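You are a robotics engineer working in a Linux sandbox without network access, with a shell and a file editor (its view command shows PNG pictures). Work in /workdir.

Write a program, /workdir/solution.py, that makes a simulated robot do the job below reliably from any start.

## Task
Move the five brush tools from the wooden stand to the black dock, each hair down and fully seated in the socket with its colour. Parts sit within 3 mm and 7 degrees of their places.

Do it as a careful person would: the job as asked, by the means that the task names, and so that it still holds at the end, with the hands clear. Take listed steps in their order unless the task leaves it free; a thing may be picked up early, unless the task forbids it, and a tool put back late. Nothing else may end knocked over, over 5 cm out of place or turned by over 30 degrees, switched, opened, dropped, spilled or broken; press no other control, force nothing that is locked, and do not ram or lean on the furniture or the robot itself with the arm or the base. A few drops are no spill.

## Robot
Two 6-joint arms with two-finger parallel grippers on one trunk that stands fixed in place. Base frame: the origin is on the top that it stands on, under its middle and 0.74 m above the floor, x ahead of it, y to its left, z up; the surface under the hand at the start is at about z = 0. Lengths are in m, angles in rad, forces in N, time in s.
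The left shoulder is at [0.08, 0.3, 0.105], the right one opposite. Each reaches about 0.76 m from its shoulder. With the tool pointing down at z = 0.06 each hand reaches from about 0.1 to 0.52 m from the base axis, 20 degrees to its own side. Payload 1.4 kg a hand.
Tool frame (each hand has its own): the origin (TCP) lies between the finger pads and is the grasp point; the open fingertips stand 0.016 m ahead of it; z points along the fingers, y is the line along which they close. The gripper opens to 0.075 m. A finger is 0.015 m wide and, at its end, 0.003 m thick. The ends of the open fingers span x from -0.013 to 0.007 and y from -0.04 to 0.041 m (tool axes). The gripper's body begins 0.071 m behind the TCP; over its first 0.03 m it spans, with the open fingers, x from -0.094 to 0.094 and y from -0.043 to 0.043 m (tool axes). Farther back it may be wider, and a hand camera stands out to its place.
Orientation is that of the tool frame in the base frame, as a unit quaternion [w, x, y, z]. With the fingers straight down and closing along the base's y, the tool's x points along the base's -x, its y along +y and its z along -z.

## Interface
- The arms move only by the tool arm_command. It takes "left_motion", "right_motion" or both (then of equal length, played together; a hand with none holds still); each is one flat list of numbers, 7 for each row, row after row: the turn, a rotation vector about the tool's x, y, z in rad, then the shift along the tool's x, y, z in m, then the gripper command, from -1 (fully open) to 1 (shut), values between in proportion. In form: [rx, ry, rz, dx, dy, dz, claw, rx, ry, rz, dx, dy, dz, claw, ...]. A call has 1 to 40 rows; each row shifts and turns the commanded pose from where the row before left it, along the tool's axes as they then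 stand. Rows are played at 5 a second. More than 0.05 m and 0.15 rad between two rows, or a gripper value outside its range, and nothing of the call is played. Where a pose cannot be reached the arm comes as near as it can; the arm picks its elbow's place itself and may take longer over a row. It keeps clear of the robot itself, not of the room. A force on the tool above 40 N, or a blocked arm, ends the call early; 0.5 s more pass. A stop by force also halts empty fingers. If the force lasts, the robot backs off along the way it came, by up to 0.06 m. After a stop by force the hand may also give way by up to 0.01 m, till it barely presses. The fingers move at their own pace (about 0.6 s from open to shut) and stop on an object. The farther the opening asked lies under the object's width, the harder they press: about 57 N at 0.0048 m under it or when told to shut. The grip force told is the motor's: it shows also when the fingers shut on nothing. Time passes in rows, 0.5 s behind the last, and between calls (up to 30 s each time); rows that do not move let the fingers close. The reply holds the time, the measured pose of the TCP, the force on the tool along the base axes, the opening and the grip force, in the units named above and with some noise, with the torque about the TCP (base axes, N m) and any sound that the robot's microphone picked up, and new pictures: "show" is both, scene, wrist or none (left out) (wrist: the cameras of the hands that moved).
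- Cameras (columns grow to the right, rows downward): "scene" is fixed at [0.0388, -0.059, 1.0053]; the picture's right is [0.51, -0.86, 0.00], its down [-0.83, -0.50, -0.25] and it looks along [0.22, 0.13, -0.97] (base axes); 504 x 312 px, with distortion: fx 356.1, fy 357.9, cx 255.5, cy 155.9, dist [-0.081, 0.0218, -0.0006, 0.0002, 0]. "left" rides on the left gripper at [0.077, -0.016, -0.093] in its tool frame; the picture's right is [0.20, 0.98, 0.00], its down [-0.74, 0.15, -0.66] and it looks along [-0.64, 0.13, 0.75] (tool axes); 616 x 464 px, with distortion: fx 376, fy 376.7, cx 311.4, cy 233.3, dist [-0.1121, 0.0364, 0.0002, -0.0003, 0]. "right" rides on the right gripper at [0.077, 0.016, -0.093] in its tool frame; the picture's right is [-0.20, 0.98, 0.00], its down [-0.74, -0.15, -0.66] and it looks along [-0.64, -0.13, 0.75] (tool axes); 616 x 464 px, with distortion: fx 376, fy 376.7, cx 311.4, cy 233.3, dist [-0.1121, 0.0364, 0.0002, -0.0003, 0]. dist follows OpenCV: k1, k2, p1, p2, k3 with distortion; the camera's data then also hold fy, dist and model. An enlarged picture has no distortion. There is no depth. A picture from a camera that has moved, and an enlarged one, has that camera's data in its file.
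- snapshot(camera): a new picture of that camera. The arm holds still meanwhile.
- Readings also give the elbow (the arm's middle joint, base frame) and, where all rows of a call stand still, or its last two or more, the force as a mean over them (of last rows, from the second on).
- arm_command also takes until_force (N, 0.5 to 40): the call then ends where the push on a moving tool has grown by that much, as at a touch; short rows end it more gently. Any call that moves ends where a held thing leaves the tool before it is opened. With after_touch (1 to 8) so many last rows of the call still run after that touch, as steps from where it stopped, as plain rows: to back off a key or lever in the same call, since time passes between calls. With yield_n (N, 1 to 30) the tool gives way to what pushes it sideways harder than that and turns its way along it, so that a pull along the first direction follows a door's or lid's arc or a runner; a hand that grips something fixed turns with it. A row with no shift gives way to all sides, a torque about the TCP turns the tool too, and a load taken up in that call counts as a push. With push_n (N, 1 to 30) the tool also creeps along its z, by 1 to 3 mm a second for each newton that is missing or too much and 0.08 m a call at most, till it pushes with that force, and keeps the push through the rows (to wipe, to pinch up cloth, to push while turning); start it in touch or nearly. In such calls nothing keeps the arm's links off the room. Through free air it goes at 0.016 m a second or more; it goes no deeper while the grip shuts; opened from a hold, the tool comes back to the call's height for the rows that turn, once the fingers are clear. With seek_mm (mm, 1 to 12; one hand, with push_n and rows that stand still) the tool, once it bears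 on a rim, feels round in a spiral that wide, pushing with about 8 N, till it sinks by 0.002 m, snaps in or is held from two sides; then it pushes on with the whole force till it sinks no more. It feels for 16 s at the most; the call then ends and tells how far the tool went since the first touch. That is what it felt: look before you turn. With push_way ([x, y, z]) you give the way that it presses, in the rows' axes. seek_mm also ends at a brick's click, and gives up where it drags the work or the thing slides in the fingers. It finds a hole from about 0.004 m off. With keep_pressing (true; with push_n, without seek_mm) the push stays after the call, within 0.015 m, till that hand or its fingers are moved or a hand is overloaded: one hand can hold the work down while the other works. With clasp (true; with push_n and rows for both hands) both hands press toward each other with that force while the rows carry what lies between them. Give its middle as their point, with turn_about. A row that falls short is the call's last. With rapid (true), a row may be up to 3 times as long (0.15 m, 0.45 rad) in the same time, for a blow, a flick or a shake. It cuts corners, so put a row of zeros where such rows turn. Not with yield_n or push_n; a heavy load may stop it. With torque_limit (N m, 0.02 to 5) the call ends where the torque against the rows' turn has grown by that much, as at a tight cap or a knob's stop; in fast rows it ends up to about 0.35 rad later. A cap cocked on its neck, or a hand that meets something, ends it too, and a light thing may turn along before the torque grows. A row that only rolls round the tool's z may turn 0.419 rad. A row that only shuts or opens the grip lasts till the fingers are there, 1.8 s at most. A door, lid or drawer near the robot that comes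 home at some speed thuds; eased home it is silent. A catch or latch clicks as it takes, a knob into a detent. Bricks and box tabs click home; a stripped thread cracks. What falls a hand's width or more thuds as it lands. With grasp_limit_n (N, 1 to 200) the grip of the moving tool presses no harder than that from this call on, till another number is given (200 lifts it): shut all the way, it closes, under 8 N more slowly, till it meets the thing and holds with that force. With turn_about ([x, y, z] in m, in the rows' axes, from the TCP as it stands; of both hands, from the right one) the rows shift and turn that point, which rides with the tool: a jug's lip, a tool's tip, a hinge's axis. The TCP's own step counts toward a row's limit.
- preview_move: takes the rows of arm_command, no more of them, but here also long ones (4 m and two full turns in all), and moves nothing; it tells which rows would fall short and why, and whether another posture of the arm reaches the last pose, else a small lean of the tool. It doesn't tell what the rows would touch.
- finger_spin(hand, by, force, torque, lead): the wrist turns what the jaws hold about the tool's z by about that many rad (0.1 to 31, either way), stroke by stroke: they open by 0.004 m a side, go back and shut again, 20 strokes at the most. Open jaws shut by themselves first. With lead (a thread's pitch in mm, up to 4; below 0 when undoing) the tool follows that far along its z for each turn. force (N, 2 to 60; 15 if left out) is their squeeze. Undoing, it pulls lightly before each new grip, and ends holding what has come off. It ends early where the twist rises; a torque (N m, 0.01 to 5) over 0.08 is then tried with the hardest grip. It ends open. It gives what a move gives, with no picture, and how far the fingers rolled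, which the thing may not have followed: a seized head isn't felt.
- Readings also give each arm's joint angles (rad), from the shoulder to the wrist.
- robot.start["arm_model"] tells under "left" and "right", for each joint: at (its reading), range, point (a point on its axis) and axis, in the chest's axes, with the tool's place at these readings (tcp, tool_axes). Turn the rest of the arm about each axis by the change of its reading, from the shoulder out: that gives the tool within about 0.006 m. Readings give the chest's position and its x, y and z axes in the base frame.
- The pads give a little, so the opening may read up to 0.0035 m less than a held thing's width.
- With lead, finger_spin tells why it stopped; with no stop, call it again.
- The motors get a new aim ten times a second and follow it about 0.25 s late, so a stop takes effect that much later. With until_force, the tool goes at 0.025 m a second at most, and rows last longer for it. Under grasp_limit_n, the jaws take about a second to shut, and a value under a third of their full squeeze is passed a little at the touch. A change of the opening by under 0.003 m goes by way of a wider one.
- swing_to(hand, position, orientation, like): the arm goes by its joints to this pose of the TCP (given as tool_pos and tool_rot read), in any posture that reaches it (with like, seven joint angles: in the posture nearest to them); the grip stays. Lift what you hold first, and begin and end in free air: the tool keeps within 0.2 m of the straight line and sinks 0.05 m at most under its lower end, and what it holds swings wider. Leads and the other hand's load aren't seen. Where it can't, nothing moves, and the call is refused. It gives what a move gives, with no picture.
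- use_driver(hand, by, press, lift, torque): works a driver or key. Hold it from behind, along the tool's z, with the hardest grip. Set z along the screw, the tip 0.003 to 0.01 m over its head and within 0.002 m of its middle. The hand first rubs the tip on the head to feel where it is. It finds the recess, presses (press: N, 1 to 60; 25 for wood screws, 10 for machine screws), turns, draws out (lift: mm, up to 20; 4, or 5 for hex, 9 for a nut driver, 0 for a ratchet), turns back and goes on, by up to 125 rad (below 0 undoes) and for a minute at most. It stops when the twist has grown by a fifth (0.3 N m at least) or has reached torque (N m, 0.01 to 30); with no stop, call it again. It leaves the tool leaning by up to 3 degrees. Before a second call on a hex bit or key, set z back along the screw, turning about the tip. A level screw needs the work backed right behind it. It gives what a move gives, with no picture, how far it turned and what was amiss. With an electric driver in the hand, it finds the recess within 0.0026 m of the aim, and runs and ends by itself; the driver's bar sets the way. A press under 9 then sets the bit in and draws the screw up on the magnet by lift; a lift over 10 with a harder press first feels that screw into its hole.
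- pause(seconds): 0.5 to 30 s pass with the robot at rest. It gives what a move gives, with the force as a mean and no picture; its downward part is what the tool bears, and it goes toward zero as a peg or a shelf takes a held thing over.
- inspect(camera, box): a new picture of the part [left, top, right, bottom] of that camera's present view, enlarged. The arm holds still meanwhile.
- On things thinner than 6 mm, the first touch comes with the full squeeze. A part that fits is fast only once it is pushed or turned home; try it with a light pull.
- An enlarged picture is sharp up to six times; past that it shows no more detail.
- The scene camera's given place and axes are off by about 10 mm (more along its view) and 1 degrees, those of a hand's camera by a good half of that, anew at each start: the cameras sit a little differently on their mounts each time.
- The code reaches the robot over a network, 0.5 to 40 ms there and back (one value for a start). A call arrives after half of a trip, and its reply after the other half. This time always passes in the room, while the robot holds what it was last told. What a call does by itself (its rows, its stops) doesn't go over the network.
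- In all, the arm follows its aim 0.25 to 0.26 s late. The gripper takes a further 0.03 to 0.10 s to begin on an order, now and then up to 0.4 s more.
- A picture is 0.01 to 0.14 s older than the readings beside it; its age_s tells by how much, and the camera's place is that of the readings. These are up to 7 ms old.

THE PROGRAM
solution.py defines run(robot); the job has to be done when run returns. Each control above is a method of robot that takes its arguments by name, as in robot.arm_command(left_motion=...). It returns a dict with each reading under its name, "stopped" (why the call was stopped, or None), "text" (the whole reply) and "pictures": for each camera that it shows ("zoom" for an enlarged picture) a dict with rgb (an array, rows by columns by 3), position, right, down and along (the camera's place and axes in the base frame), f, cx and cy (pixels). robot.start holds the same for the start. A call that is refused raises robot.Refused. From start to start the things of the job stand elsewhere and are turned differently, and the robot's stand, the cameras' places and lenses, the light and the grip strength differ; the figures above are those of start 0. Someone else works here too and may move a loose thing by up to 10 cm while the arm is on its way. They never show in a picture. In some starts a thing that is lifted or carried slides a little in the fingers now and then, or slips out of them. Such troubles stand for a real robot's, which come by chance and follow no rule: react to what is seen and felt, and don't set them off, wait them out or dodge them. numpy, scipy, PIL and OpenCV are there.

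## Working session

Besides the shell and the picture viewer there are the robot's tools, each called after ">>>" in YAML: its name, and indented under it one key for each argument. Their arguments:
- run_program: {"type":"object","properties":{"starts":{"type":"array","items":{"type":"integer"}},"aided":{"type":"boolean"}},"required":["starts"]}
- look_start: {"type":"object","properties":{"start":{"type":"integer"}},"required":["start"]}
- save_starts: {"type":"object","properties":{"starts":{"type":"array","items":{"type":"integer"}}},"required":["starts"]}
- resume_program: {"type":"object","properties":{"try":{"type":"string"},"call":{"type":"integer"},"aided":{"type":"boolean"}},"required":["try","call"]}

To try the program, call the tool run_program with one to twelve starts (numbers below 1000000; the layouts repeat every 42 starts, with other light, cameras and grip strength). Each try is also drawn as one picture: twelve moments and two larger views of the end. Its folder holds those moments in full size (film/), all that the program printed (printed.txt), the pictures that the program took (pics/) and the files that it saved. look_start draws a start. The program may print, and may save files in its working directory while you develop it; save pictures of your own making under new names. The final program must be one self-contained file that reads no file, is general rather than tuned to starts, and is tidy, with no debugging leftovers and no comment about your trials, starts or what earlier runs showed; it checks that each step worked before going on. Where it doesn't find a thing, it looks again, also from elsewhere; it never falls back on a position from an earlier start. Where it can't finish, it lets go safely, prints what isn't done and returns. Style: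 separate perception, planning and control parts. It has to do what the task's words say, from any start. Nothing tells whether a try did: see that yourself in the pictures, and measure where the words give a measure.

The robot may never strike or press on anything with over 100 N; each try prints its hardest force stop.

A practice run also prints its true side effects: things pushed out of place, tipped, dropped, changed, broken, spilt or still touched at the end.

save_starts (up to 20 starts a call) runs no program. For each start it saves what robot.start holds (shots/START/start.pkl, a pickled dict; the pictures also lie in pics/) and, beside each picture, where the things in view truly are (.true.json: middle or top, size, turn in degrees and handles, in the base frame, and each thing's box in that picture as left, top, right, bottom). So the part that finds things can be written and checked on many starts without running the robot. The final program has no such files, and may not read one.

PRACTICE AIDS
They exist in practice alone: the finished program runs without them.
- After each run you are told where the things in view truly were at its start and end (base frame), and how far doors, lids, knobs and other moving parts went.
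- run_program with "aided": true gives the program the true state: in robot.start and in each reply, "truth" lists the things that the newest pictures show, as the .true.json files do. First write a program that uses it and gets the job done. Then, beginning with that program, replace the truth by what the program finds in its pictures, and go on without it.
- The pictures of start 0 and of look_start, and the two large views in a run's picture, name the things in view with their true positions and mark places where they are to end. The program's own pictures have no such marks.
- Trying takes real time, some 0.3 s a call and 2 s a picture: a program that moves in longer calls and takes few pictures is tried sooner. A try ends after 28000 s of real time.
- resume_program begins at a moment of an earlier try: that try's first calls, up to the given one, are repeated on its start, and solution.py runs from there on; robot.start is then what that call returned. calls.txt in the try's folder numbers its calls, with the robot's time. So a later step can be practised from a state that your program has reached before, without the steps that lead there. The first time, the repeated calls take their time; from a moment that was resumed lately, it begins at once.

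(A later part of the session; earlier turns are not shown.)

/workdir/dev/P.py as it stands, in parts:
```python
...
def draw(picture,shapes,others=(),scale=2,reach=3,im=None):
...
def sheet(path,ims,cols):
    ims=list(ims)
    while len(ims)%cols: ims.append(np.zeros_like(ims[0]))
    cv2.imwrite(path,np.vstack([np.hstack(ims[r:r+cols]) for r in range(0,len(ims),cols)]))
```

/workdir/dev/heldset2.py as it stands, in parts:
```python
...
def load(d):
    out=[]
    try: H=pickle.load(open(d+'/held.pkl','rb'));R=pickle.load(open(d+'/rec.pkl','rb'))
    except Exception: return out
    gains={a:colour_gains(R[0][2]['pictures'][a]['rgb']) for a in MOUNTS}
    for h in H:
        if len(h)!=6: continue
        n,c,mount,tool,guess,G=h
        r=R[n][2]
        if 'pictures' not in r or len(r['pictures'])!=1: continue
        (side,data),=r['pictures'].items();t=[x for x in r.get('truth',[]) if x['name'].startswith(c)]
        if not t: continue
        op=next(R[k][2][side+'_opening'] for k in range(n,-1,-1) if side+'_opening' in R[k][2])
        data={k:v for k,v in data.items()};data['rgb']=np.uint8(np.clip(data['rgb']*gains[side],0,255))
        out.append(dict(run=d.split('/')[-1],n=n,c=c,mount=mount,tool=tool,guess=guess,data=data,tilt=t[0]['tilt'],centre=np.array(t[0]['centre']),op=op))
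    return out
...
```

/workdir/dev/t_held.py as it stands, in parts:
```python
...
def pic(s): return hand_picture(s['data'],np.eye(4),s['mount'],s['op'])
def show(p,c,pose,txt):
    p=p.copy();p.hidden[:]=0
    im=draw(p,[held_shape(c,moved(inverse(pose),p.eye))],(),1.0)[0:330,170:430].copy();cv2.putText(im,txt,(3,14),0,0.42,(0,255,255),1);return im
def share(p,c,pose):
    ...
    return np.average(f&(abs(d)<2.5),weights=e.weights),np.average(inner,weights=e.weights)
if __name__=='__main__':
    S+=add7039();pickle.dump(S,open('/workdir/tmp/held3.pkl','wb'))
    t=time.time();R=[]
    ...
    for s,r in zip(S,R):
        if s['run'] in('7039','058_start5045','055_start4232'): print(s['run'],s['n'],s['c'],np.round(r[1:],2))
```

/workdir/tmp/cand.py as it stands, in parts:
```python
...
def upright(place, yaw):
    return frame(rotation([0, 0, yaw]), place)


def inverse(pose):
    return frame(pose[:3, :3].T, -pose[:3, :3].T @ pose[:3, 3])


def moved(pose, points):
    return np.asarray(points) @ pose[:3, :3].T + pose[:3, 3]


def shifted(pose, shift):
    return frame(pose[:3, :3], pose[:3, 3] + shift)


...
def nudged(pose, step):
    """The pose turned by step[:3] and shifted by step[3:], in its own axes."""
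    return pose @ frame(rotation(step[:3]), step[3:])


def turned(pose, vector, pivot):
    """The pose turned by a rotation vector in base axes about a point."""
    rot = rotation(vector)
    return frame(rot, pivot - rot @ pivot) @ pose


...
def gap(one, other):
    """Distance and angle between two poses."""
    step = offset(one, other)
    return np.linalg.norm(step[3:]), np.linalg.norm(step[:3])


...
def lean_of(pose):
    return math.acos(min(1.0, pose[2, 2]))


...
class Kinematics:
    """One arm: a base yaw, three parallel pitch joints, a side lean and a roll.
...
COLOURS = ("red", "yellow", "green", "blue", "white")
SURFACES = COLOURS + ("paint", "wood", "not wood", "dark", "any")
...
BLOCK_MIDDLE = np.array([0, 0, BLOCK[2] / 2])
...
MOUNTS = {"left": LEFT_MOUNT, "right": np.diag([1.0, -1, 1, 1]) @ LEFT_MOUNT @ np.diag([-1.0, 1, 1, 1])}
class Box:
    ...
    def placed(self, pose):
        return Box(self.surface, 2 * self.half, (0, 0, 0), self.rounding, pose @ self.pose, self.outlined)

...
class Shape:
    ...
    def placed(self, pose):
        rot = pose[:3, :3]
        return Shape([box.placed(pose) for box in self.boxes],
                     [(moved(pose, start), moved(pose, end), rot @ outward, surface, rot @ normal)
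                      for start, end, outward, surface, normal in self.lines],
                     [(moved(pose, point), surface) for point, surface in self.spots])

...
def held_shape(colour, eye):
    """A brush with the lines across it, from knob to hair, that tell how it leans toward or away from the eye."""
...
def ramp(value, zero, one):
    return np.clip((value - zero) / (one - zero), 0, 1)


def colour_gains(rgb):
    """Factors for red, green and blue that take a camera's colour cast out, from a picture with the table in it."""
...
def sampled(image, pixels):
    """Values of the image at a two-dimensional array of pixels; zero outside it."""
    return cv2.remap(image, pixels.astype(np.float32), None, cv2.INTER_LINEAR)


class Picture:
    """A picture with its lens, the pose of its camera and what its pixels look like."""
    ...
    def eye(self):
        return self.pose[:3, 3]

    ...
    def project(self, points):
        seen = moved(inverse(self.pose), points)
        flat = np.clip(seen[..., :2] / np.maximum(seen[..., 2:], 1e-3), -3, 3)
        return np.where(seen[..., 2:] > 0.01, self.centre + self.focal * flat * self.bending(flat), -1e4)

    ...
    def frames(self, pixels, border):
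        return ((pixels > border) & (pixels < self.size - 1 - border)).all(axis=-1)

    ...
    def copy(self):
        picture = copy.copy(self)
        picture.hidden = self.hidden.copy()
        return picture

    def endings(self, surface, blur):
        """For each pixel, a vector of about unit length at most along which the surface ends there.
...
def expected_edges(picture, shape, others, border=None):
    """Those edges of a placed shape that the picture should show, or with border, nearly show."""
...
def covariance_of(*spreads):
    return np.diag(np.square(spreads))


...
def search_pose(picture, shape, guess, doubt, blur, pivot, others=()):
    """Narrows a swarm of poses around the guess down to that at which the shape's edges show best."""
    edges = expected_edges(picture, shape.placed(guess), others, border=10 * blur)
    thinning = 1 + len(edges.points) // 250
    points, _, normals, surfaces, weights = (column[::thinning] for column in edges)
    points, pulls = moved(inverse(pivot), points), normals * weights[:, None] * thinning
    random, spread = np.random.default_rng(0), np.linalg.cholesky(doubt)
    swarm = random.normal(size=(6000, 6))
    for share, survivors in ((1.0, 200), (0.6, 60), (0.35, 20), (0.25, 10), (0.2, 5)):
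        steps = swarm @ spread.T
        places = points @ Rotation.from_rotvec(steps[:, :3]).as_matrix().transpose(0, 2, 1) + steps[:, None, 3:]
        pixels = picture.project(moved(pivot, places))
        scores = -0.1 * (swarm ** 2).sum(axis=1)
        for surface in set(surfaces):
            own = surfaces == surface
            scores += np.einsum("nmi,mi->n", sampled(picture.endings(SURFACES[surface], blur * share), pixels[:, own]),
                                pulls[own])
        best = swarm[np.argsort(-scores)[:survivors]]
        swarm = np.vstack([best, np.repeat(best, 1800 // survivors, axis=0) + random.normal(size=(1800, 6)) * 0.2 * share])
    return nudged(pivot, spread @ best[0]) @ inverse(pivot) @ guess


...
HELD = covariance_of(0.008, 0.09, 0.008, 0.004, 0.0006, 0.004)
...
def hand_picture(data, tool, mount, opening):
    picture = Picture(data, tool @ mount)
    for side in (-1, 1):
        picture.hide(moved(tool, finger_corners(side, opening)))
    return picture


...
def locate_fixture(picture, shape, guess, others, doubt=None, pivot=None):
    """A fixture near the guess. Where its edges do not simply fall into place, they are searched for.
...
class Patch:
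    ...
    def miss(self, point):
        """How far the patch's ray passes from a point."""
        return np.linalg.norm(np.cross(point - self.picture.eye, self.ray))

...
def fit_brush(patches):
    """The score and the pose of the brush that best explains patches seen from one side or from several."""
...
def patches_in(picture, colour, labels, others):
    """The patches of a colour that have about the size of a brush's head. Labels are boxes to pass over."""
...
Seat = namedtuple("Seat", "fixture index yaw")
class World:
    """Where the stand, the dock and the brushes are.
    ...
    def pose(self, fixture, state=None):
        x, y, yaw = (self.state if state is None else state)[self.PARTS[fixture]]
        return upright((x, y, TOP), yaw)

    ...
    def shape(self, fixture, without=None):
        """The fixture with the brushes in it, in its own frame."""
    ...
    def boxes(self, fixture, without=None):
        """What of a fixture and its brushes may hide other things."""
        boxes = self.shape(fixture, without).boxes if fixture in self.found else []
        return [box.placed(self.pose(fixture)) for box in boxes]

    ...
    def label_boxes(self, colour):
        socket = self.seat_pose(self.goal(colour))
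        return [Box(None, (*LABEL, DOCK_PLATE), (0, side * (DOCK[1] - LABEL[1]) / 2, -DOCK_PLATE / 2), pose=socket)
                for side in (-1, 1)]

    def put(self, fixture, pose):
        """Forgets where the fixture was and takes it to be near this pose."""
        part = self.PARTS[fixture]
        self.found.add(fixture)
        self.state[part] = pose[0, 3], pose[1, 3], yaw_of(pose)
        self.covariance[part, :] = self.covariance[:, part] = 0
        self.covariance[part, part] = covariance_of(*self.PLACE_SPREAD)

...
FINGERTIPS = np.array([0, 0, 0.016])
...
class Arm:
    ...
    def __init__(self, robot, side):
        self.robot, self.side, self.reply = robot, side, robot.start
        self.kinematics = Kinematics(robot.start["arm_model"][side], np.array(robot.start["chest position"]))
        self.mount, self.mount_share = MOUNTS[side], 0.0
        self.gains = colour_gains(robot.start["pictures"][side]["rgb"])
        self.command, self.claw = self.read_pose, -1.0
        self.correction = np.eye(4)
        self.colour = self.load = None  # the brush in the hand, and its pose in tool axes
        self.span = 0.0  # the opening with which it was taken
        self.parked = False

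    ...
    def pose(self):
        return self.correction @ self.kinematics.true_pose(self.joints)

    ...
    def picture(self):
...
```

View /workdir/tmp/v.png

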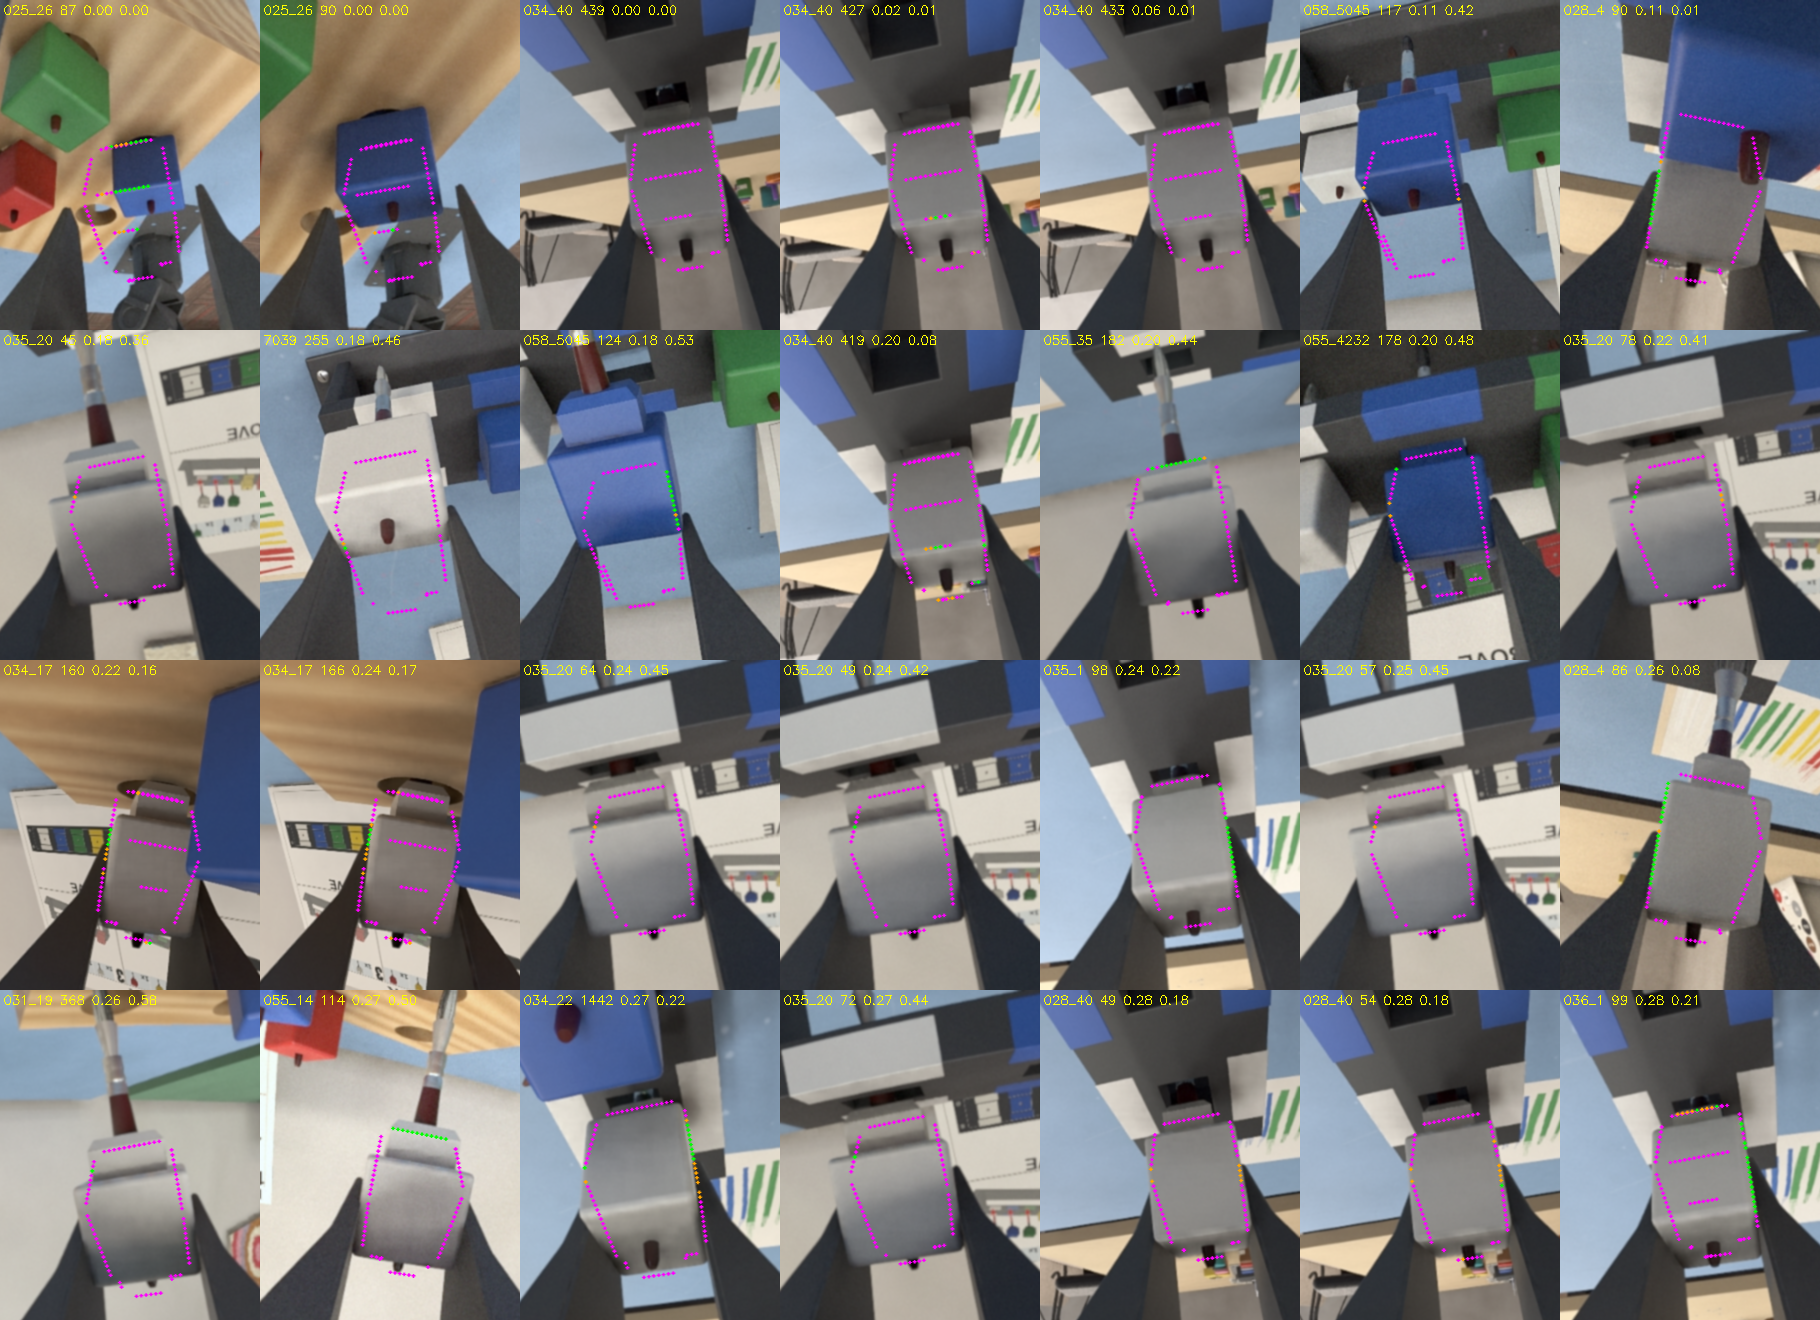

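```bash
cd /workdir/dev; sed -i 's/im=draw(p,\[held_shape(c,moved(inverse(pose),p.eye))\]/im=draw(p,[held_shape(c,moved(inverse(pose),p.eye)).placed(pose)]/' t_held.py; cat > t_5045.py <<'E'
from P import *
r='/workdir/runs/056_start5045/pics/'
def rd(n):
    f=glob.glob(r+n+'_*t.json')[0];d=json.load(open(f));d['rgb']=cv2.imread(f[:-4]+'png')[:,:,::-1].copy();return d,('left' if 'left' in f else 'right')
st=pickle.load(open('/workdir/shots/5045/start.pkl','rb'));G={a:colour_gains(st['pictures'][a]['rgb']) for a in MOUNTS}
K={a:Kinematics(st['arm_model'][a],np.array(st['chest position'])) for a in MOUNTS};w=World(K);w.labels=list(COLOURS)
w.put('dock',upright((0.325,-0.29,0),-math.pi/2));w.put('stand',upright((0.23,0.07,0),np.radians(-99)))
w.seats={c:Seat('dock',i,0.) for i,c in enumerate(COLOURS[:3])}
others=w.boxes('stand')+w.boxes('dock')
def pics():
  for n in('178','180','183','185','189','192','196','198','228','231','245','247','250','254','256','266','268','271','288','290','292','294'):
    d,a=rd(n);d['rgb']=d['rgb']*G[a];p=Picture(d);tool=p.pose@inverse(MOUNTS[a]);p=hand_picture(d,tool,MOUNTS[a],0.075)
    if len(expected_edges(p,w.shape('dock').placed(w.pose('dock')),[]).points)<60: continue
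    f=locate_fixture(p,w.shape('dock'),w.pose('dock'),[],covariance_of(.06,.06,.06,.008,.008,.008),tool)
    p.pose=w.pose('dock')@inverse(f.pose)@p.pose
    px=p.project(np.array([0.31,-0.27,0.02]))
    if f.share>0.6 and p.frames(px,0): yield n,p,f,px
if __name__=='__main__':
  ims=[];PS=list(pics());pickle.dump([(n,{k:v for k,v in p.__dict__.items() if k!='maps'},px) for n,p,f,px in PS],open('/workdir/tmp/p5045.pkl','wb'))
  for n,p,f,px in PS:
    ps=[q for q in patches_in(p,'white',w.label_boxes('white'),others) if q.miss(np.array([0.31,-0.27,0.02]))<0.03]
    print(n,'%.2f'%f.share,[(round(s,2),b[:3,3].round(3),b[:3,2].round(2)) for s,b in (fit_brush([q]) for q in ps)])
    M=np.float32([[2,0,130-2*px[0]],[0,2,130-2*px[1]]]);a=cv2.warpAffine(np.uint8(np.clip(p.rgb[:,:,::-1],0,1)*255),M,(260,260));cv2.putText(a,n,(3,14),0,.5,(0,255,255),1)
    ims.append(np.hstack([a,cv2.warpAffine(np.uint8(p.maps['white']*255),M,(260,260))[...,None].repeat(3,2)]))
  sheet('/workdir/tmp/v.png',ims,3)
E
time python t_5045.py
```

```text
178 0.95 [(np.float64(0.94), array([ 0.31, -0.28,  0.04]), array([ 0.39,  0.2 , -0.9 ]))]
180 0.96 []
183 0.97 [(np.float64(0.69), array([ 0.31, -0.28,  0.02]), array([ 0.4 , -0.19, -0.9 ]))]
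185 0.96 [(np.float64(0.71), array([ 0.31, -0.27,  0.02]), array([ 0.49,  0.54, -0.68]))]
189 0.74 []
192 0.82 []
196 0.91 []
198 0.79 []
228 0.92 []
245 0.68 []
247 0.84 []
250 0.85 []
254 0.79 []
256 0.92 []
266 0.84 []
268 0.82 []
271 0.88 []
288 0.97 [(np.float64(0.74), array([ 0.3 , -0.26,  0.06]), array([ 0.35, -0.39, -0.85]))]
292 0.92 []
294 0.71 []
real	0m31.016s
user	0m30.265s
sys	0m1.548s
```

View /workdir/tmp/v.png

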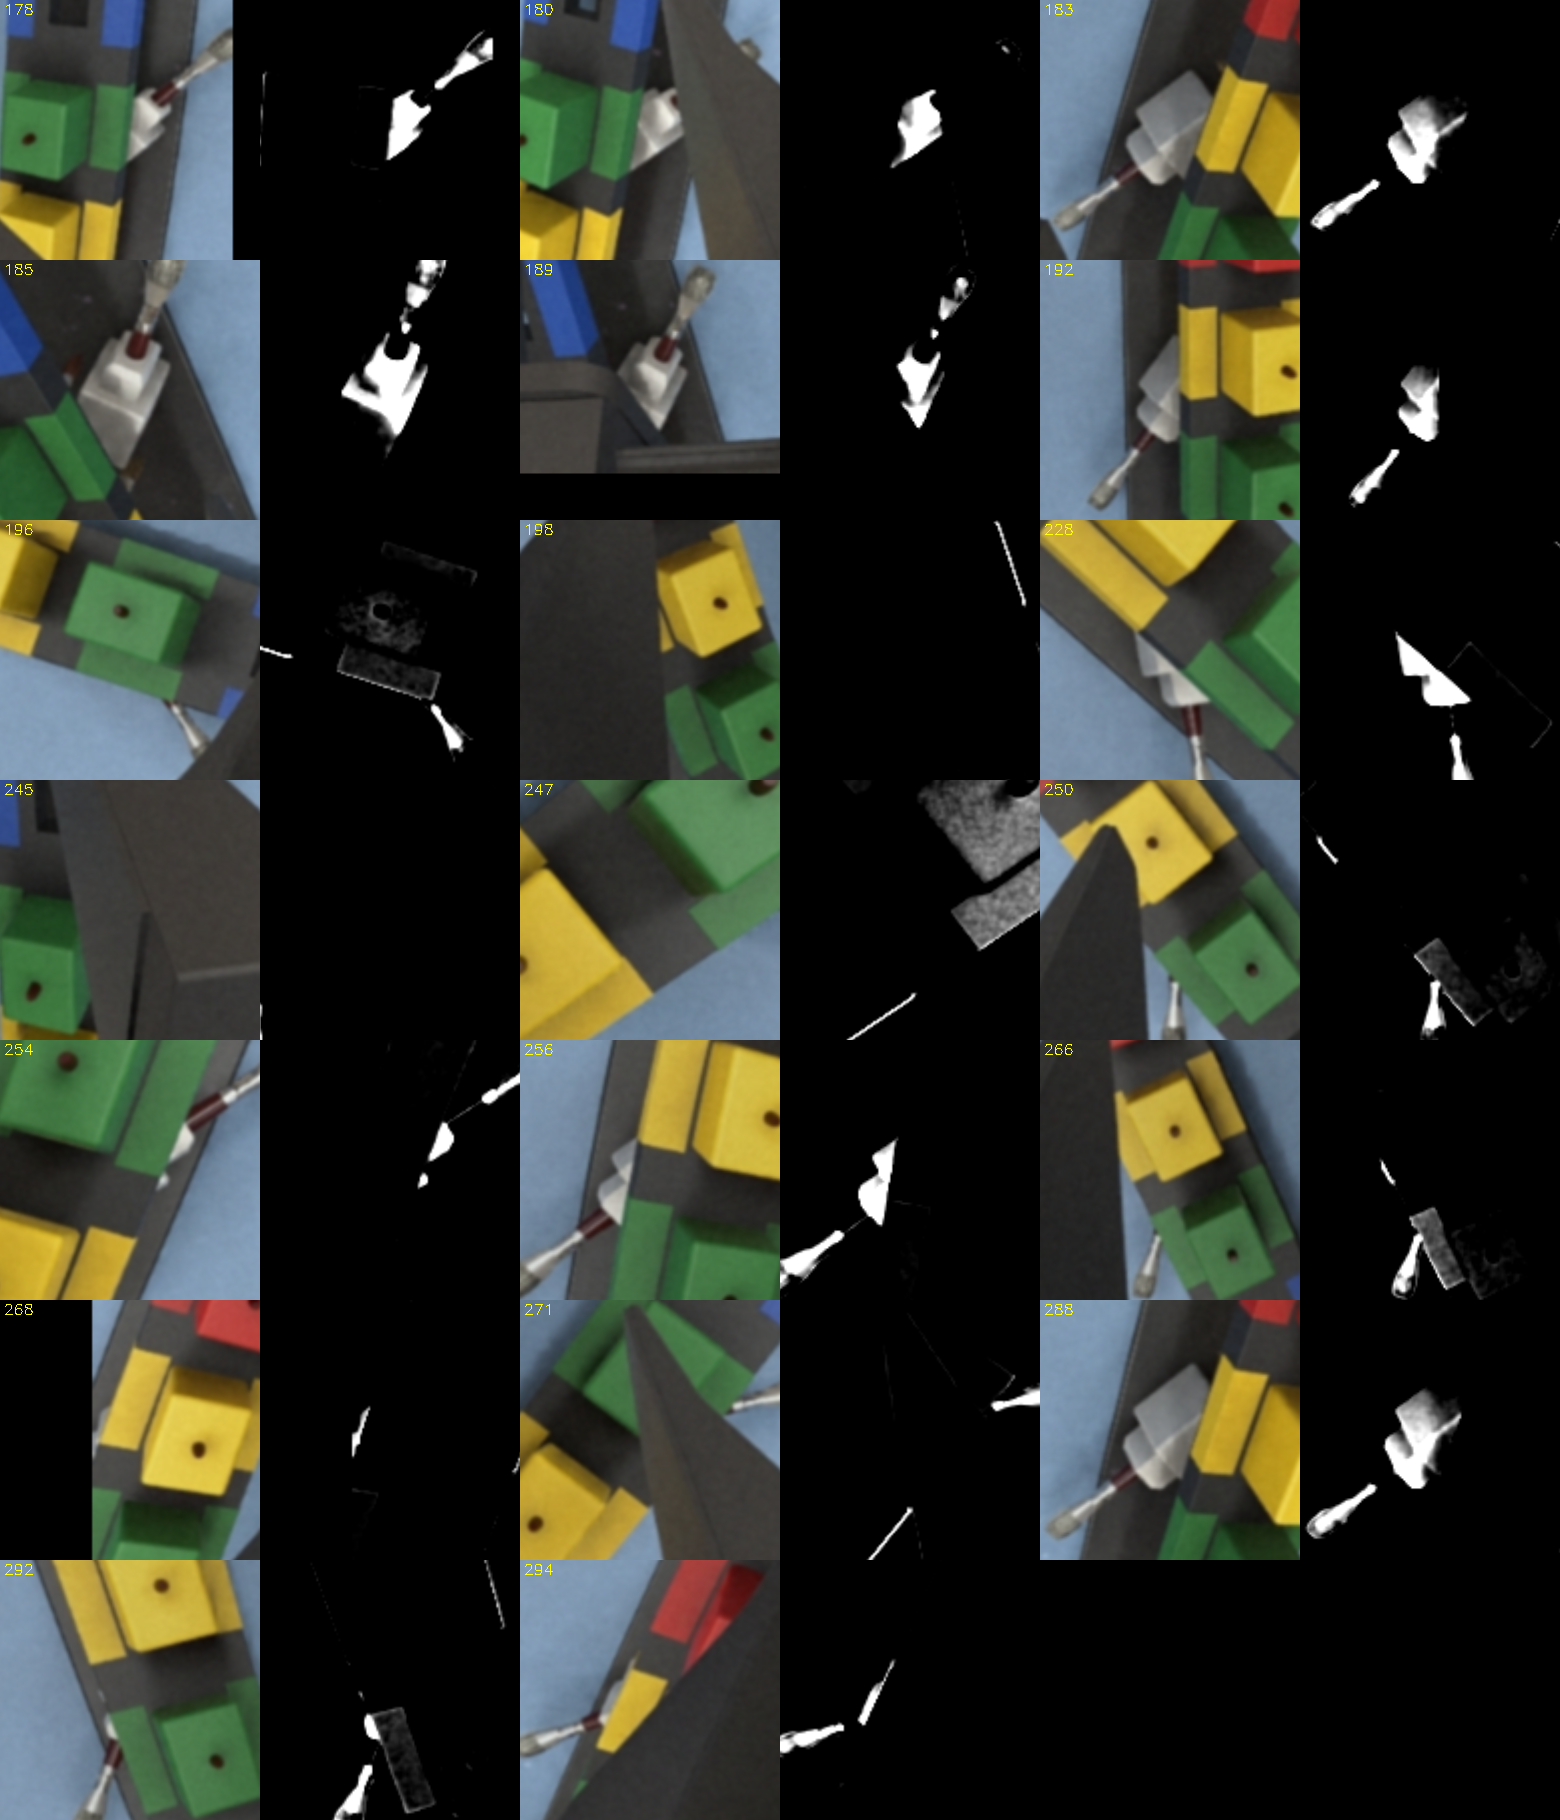

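```bash
cd /workdir/dev; cat > t_held2.py <<'E'
from P import *
from t_held import S as _S,pic,show
from multiprocessing import Pool
cv2.setNumThreads(1)
S=pickle.load(open('/workdir/tmp/held3.pkl','rb'));del _S[:]
def search(picture,shape,guess,doubt,blur,pivot,cache,n=6000):
    edges = expected_edges(picture, shape.placed(guess), (), border=10 * blur)
    if len(edges.points)<5: return 0,guess
    thinning = 1 + len(edges.points) // 250
    points, _, normals, surfaces, weights = (column[::thinning] for column in edges)
    points, pulls = moved(inverse(pivot), points), normals * weights[:, None] * thinning
    random, spread = np.random.default_rng(0), np.linalg.cholesky(doubt)
    swarm = random.normal(size=(6000, 6))
    for share, survivors in ((1.0, 200), (0.6, 60), (0.35, 20), (0.25, 10), (0.2, 5)):
        steps = swarm @ spread.T
        places = points @ Rotation.from_rotvec(steps[:, :3]).as_matrix().transpose(0, 2, 1) + steps[:, None, 3:]
        pixels = picture.project(moved(pivot, places))
        scores = -0.1 * (swarm ** 2).sum(axis=1)
        for surface in set(surfaces):
            own = surfaces == surface
            if (surface,blur*share) not in cache: cache[surface,blur*share]=picture.endings(SURFACES[surface], blur * share)
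            scores += np.einsum("nmi,mi->n", sampled(cache[surface,blur*share], pixels[:, own]), pulls[own])
        best = swarm[np.argsort(-scores)[:survivors]]
        swarm = np.vstack([best, np.repeat(best, 1800 // survivors, axis=0) + random.normal(size=(1800, 6)) * 0.2 * share])
    return scores.max(),nudged(pivot, spread @ best[0]) @ inverse(pivot) @ guess
def shady(p):
    hue,sat,val=cv2.split(cv2.cvtColor(p.rgb,cv2.COLOR_RGB2HSV));level=np.clip(np.percentile(val,80)/0.7,0.7,1.25)
    bl=ramp(np.abs((hue-210+180)%360-180),50,30)
    return np.float32(ramp(sat+0.2*bl,0.38,0.28)*ramp(val/level,0.24,0.4))
WIDE=covariance_of(0.008,0.15,0.008,0.008,0.0006,0.008)
def job(a):
    i,mode=a;s=S[i];p=pic(s);p.hidden[:]=0;c=s['c'];I=np.eye(4);cache={};g=s['guess']
    if mode: p.maps=dict(p.maps,white=shady(p))
    hs=lambda g:held_shape(c,moved(inverse(g),p.eye))
    loc=search(p,hs(g),g,HELD,4,I,cache);out=[loc]
    for turn in(0,-.45,.45,-.9,.9):
        g2=turned(shifted(g,-0.012*g[:3,2]),(0,turn,0),FINGERTIPS*0.6)
        _,q=search(p,hs(g2),g2,WIDE,6,I,cache);out.append(search(p,hs(q),q,HELD,4,I,cache))
    return out
if __name__=='__main__':
    odd=[i for i,s in enumerate(S) if s['run']=='7039' or s['run']=='058_start5045' and 110<s['n']<140 or s['run']=='055_start4232' and 175<s['n'] or s['run']=='034_start40' and s['n']>415 and s['c']=='white']
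    wh=[i for i,s in enumerate(S) if s['c']=='white' and i not in odd][::4];ot=[i for i,s in enumerate(S) if s['c']!='white' and i not in odd][::40]
    J=[(i,1) for i in odd+wh+ot];t=time.time();R=Pool(2).map(job,J);pickle.dump((J,R),open('/workdir/tmp/h2.pkl','wb'));print(len(J),time.time()-t)
    for (i,m),r in zip(J,R):
        s=S[i];far=[x for x in r[1:] if gap(x[1],r[0][1])[0]>0.005 or gap(x[1],r[0][1])[1]>0.12];b=max(far,key=lambda x:x[0]) if far else (0,np.eye(4))
        if i in odd or b[0]>r[0][0]-0.5: print('ODD' if i in odd else '   ',s['run'],s['n'],s['c'],'local %.1f other %.1f'%(r[0][0],b[0]),'lean true',s['tilt'],'loc %.0f oth %.0f'%tuple(np.degrees([lean_of(s['tool']@r[0][1]),lean_of(s['tool']@b[1])])),((moved(b[1],BLOCK_MIDDLE)-moved(s['guess'],BLOCK_MIDDLE))*1e3).round())
    print(np.percentile([r[0][0] for (i,m),r in zip(J,R) if i in wh],[0,5,25,50]),np.percentile([r[0][0] for (i,m),r in zip(J,R) if i in ot],[0,5,25,50]))
E
time python t_held2.py
```

```text
111 120.42360234260559
ODD 034_start40 419 white local 5.3 other 7.7 lean true 11 loc 11 oth 35 [-1. -0. 19.]
ODD 034_start40 427 white local 5.2 other 6.6 lean true 13 loc 5 oth 38 [ 1. -0. 14.]
ODD 034_start40 433 white local 6.7 other 5.5 lean true 15 loc 14 oth 44 [-7. -0. 11.]
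ODD 034_start40 439 white local 5.1 other 6.8 lean true 17 loc 1 oth 18 [-4. -0.  2.]
ODD 055_start4232 178 blue local 6.3 other 8.4 lean true 18 loc 2 oth 11 [ 1. -0. 20.]
ODD 055_start4232 185 blue local 7.5 other 8.6 lean true 12 loc 5 oth 12 [-6. -0. 13.]
ODD 055_start4232 193 blue local 6.9 other 8.4 lean true 17 loc 10 oth 17 [-8. -0. 10.]
ODD 055_start4232 198 blue local 8.3 other 8.9 lean true 21 loc 1 oth 15 [-3. -0.  3.]
ODD 055_start4232 202 blue local 8.9 other 8.2 lean true 20 loc 4 oth 16 [-0. -0. -1.]
ODD 058_start5045 117 blue local 4.3 other 11.6 lean true 1 loc 1 oth 1 [ 8. -1. 28.]
ODD 058_start5045 124 blue local 4.7 other 7.7 lean true 63 loc 1 oth 57 [22. -1. 20.]
ODD 058_start5045 129 blue local 6.2 other 8.6 lean true 60 loc 7 oth 27 [13. -0. 13.]
ODD 058_start5045 133 blue local 6.1 other 8.6 lean true 67 loc 10 oth 34 [ 5.  0. 10.]
ODD 058_start5045 139 blue local 6.1 other 8.2 lean true 71 loc 7 oth 37 [3. 0. 4.]
ODD 7039 177 white local 5.5 other 11.5 lean true 0 loc 8 oth 10 [11. -0. 17.]
ODD 7039 188 white local 5.0 other 11.6 lean true 0 loc 1 oth 9 [11. -0. 17.]
ODD 7039 215 white local 4.5 other 11.9 lean true 0 loc 5 oth 10 [12. -0. 16.]
ODD 7039 255 white local 5.0 other 11.7 lean true 0 loc 0 oth 9 [11. -0. 17.]
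ODD 7039 301 white local 5.1 other 11.5 lean true 0 loc 0 oth 9 [11. -0. 17.]
ODD 7039 346 white local 4.9 other 11.4 lean true 0 loc 0 oth 9 [11. -0. 17.]
    026_start31 83 white local 7.6 other 8.1 lean true 2 loc 7 oth 47 [-1.  0. -0.]
    031_start19 384 white local 5.1 other 6.9 lean true 2 loc 3 oth 64 [-2. -0. -3.]
    035_start20 57 white local 6.1 other 7.3 lean true 2 loc 2 oth 25 [ 3. -1. -1.]
    053_start3003 34 white local 5.8 other 7.6 lean true 1 loc 5 oth 47 [-6. -0.  4.]
    055_start14 114 white local 5.3 other 7.0 lean true 1 loc 2 oth 59 [-9.  0.  7.]
    055_start14 133 white local 5.9 other 6.9 lean true 2 loc 1 oth 54 [-4.  0. -0.]
    025_start26 87 green local 4.5 other 5.4 lean true 0 loc 7 oth 8 [-2. -1. 25.]
    026_start33 140 red local 7.7 other 7.7 lean true 0 loc 0 oth 20 [-1. -1.  3.]
    031_start12 187 green local 5.1 other 7.9 lean true 1 loc 4 oth 24 [ 4.  0. -9.]
    049_start19 111 yellow local 9.7 other 11.1 lean true 2 loc 5 oth 28 [  4.   0. -10.]
[ 5.14  6.02  9.73 10.42] [4.52 4.95 8.8  9.7 ]
real	2m3.929s
user	3m44.141s
sys	0m14.961s
```

```bash
cd /workdir/dev; cat > t_held3.py <<'E'
from t_held2 import *
J,R=pickle.load(open('/workdir/tmp/h2.pkl','rb'));ims=[]
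def show(p,c,pose,txt):
    p=p.copy();p.hidden[:]=0
    im=draw(p,[held_shape(c,moved(inverse(pose),p.eye)).placed(pose)],(),1.0)[0:310,180:410].copy();cv2.putText(im,txt,(3,14),0,0.42,(0,255,255),1);return im
for (i,m),r in zip(J,R):
    s=S[i];far=[x for x in r[1:] if gap(x[1],r[0][1])[0]>0.005 or gap(x[1],r[0][1])[1]>0.12];b=max(far,key=lambda x:x[0]) if far else (0,np.eye(4))
    if b[0]>r[0][0]+1.0 and s['n'] not in(188,215,255,301,346,133,139,185):
        for sc,q in(r[0],b): ims.append(show(pic(s),s['c'],q,'%s %d %.1f'%(s['run'].replace('start',''),s['n'],sc)))
sheet('/workdir/tmp/v.png',ims,8)
E
python t_held3.py
```

```text
(no output)
```

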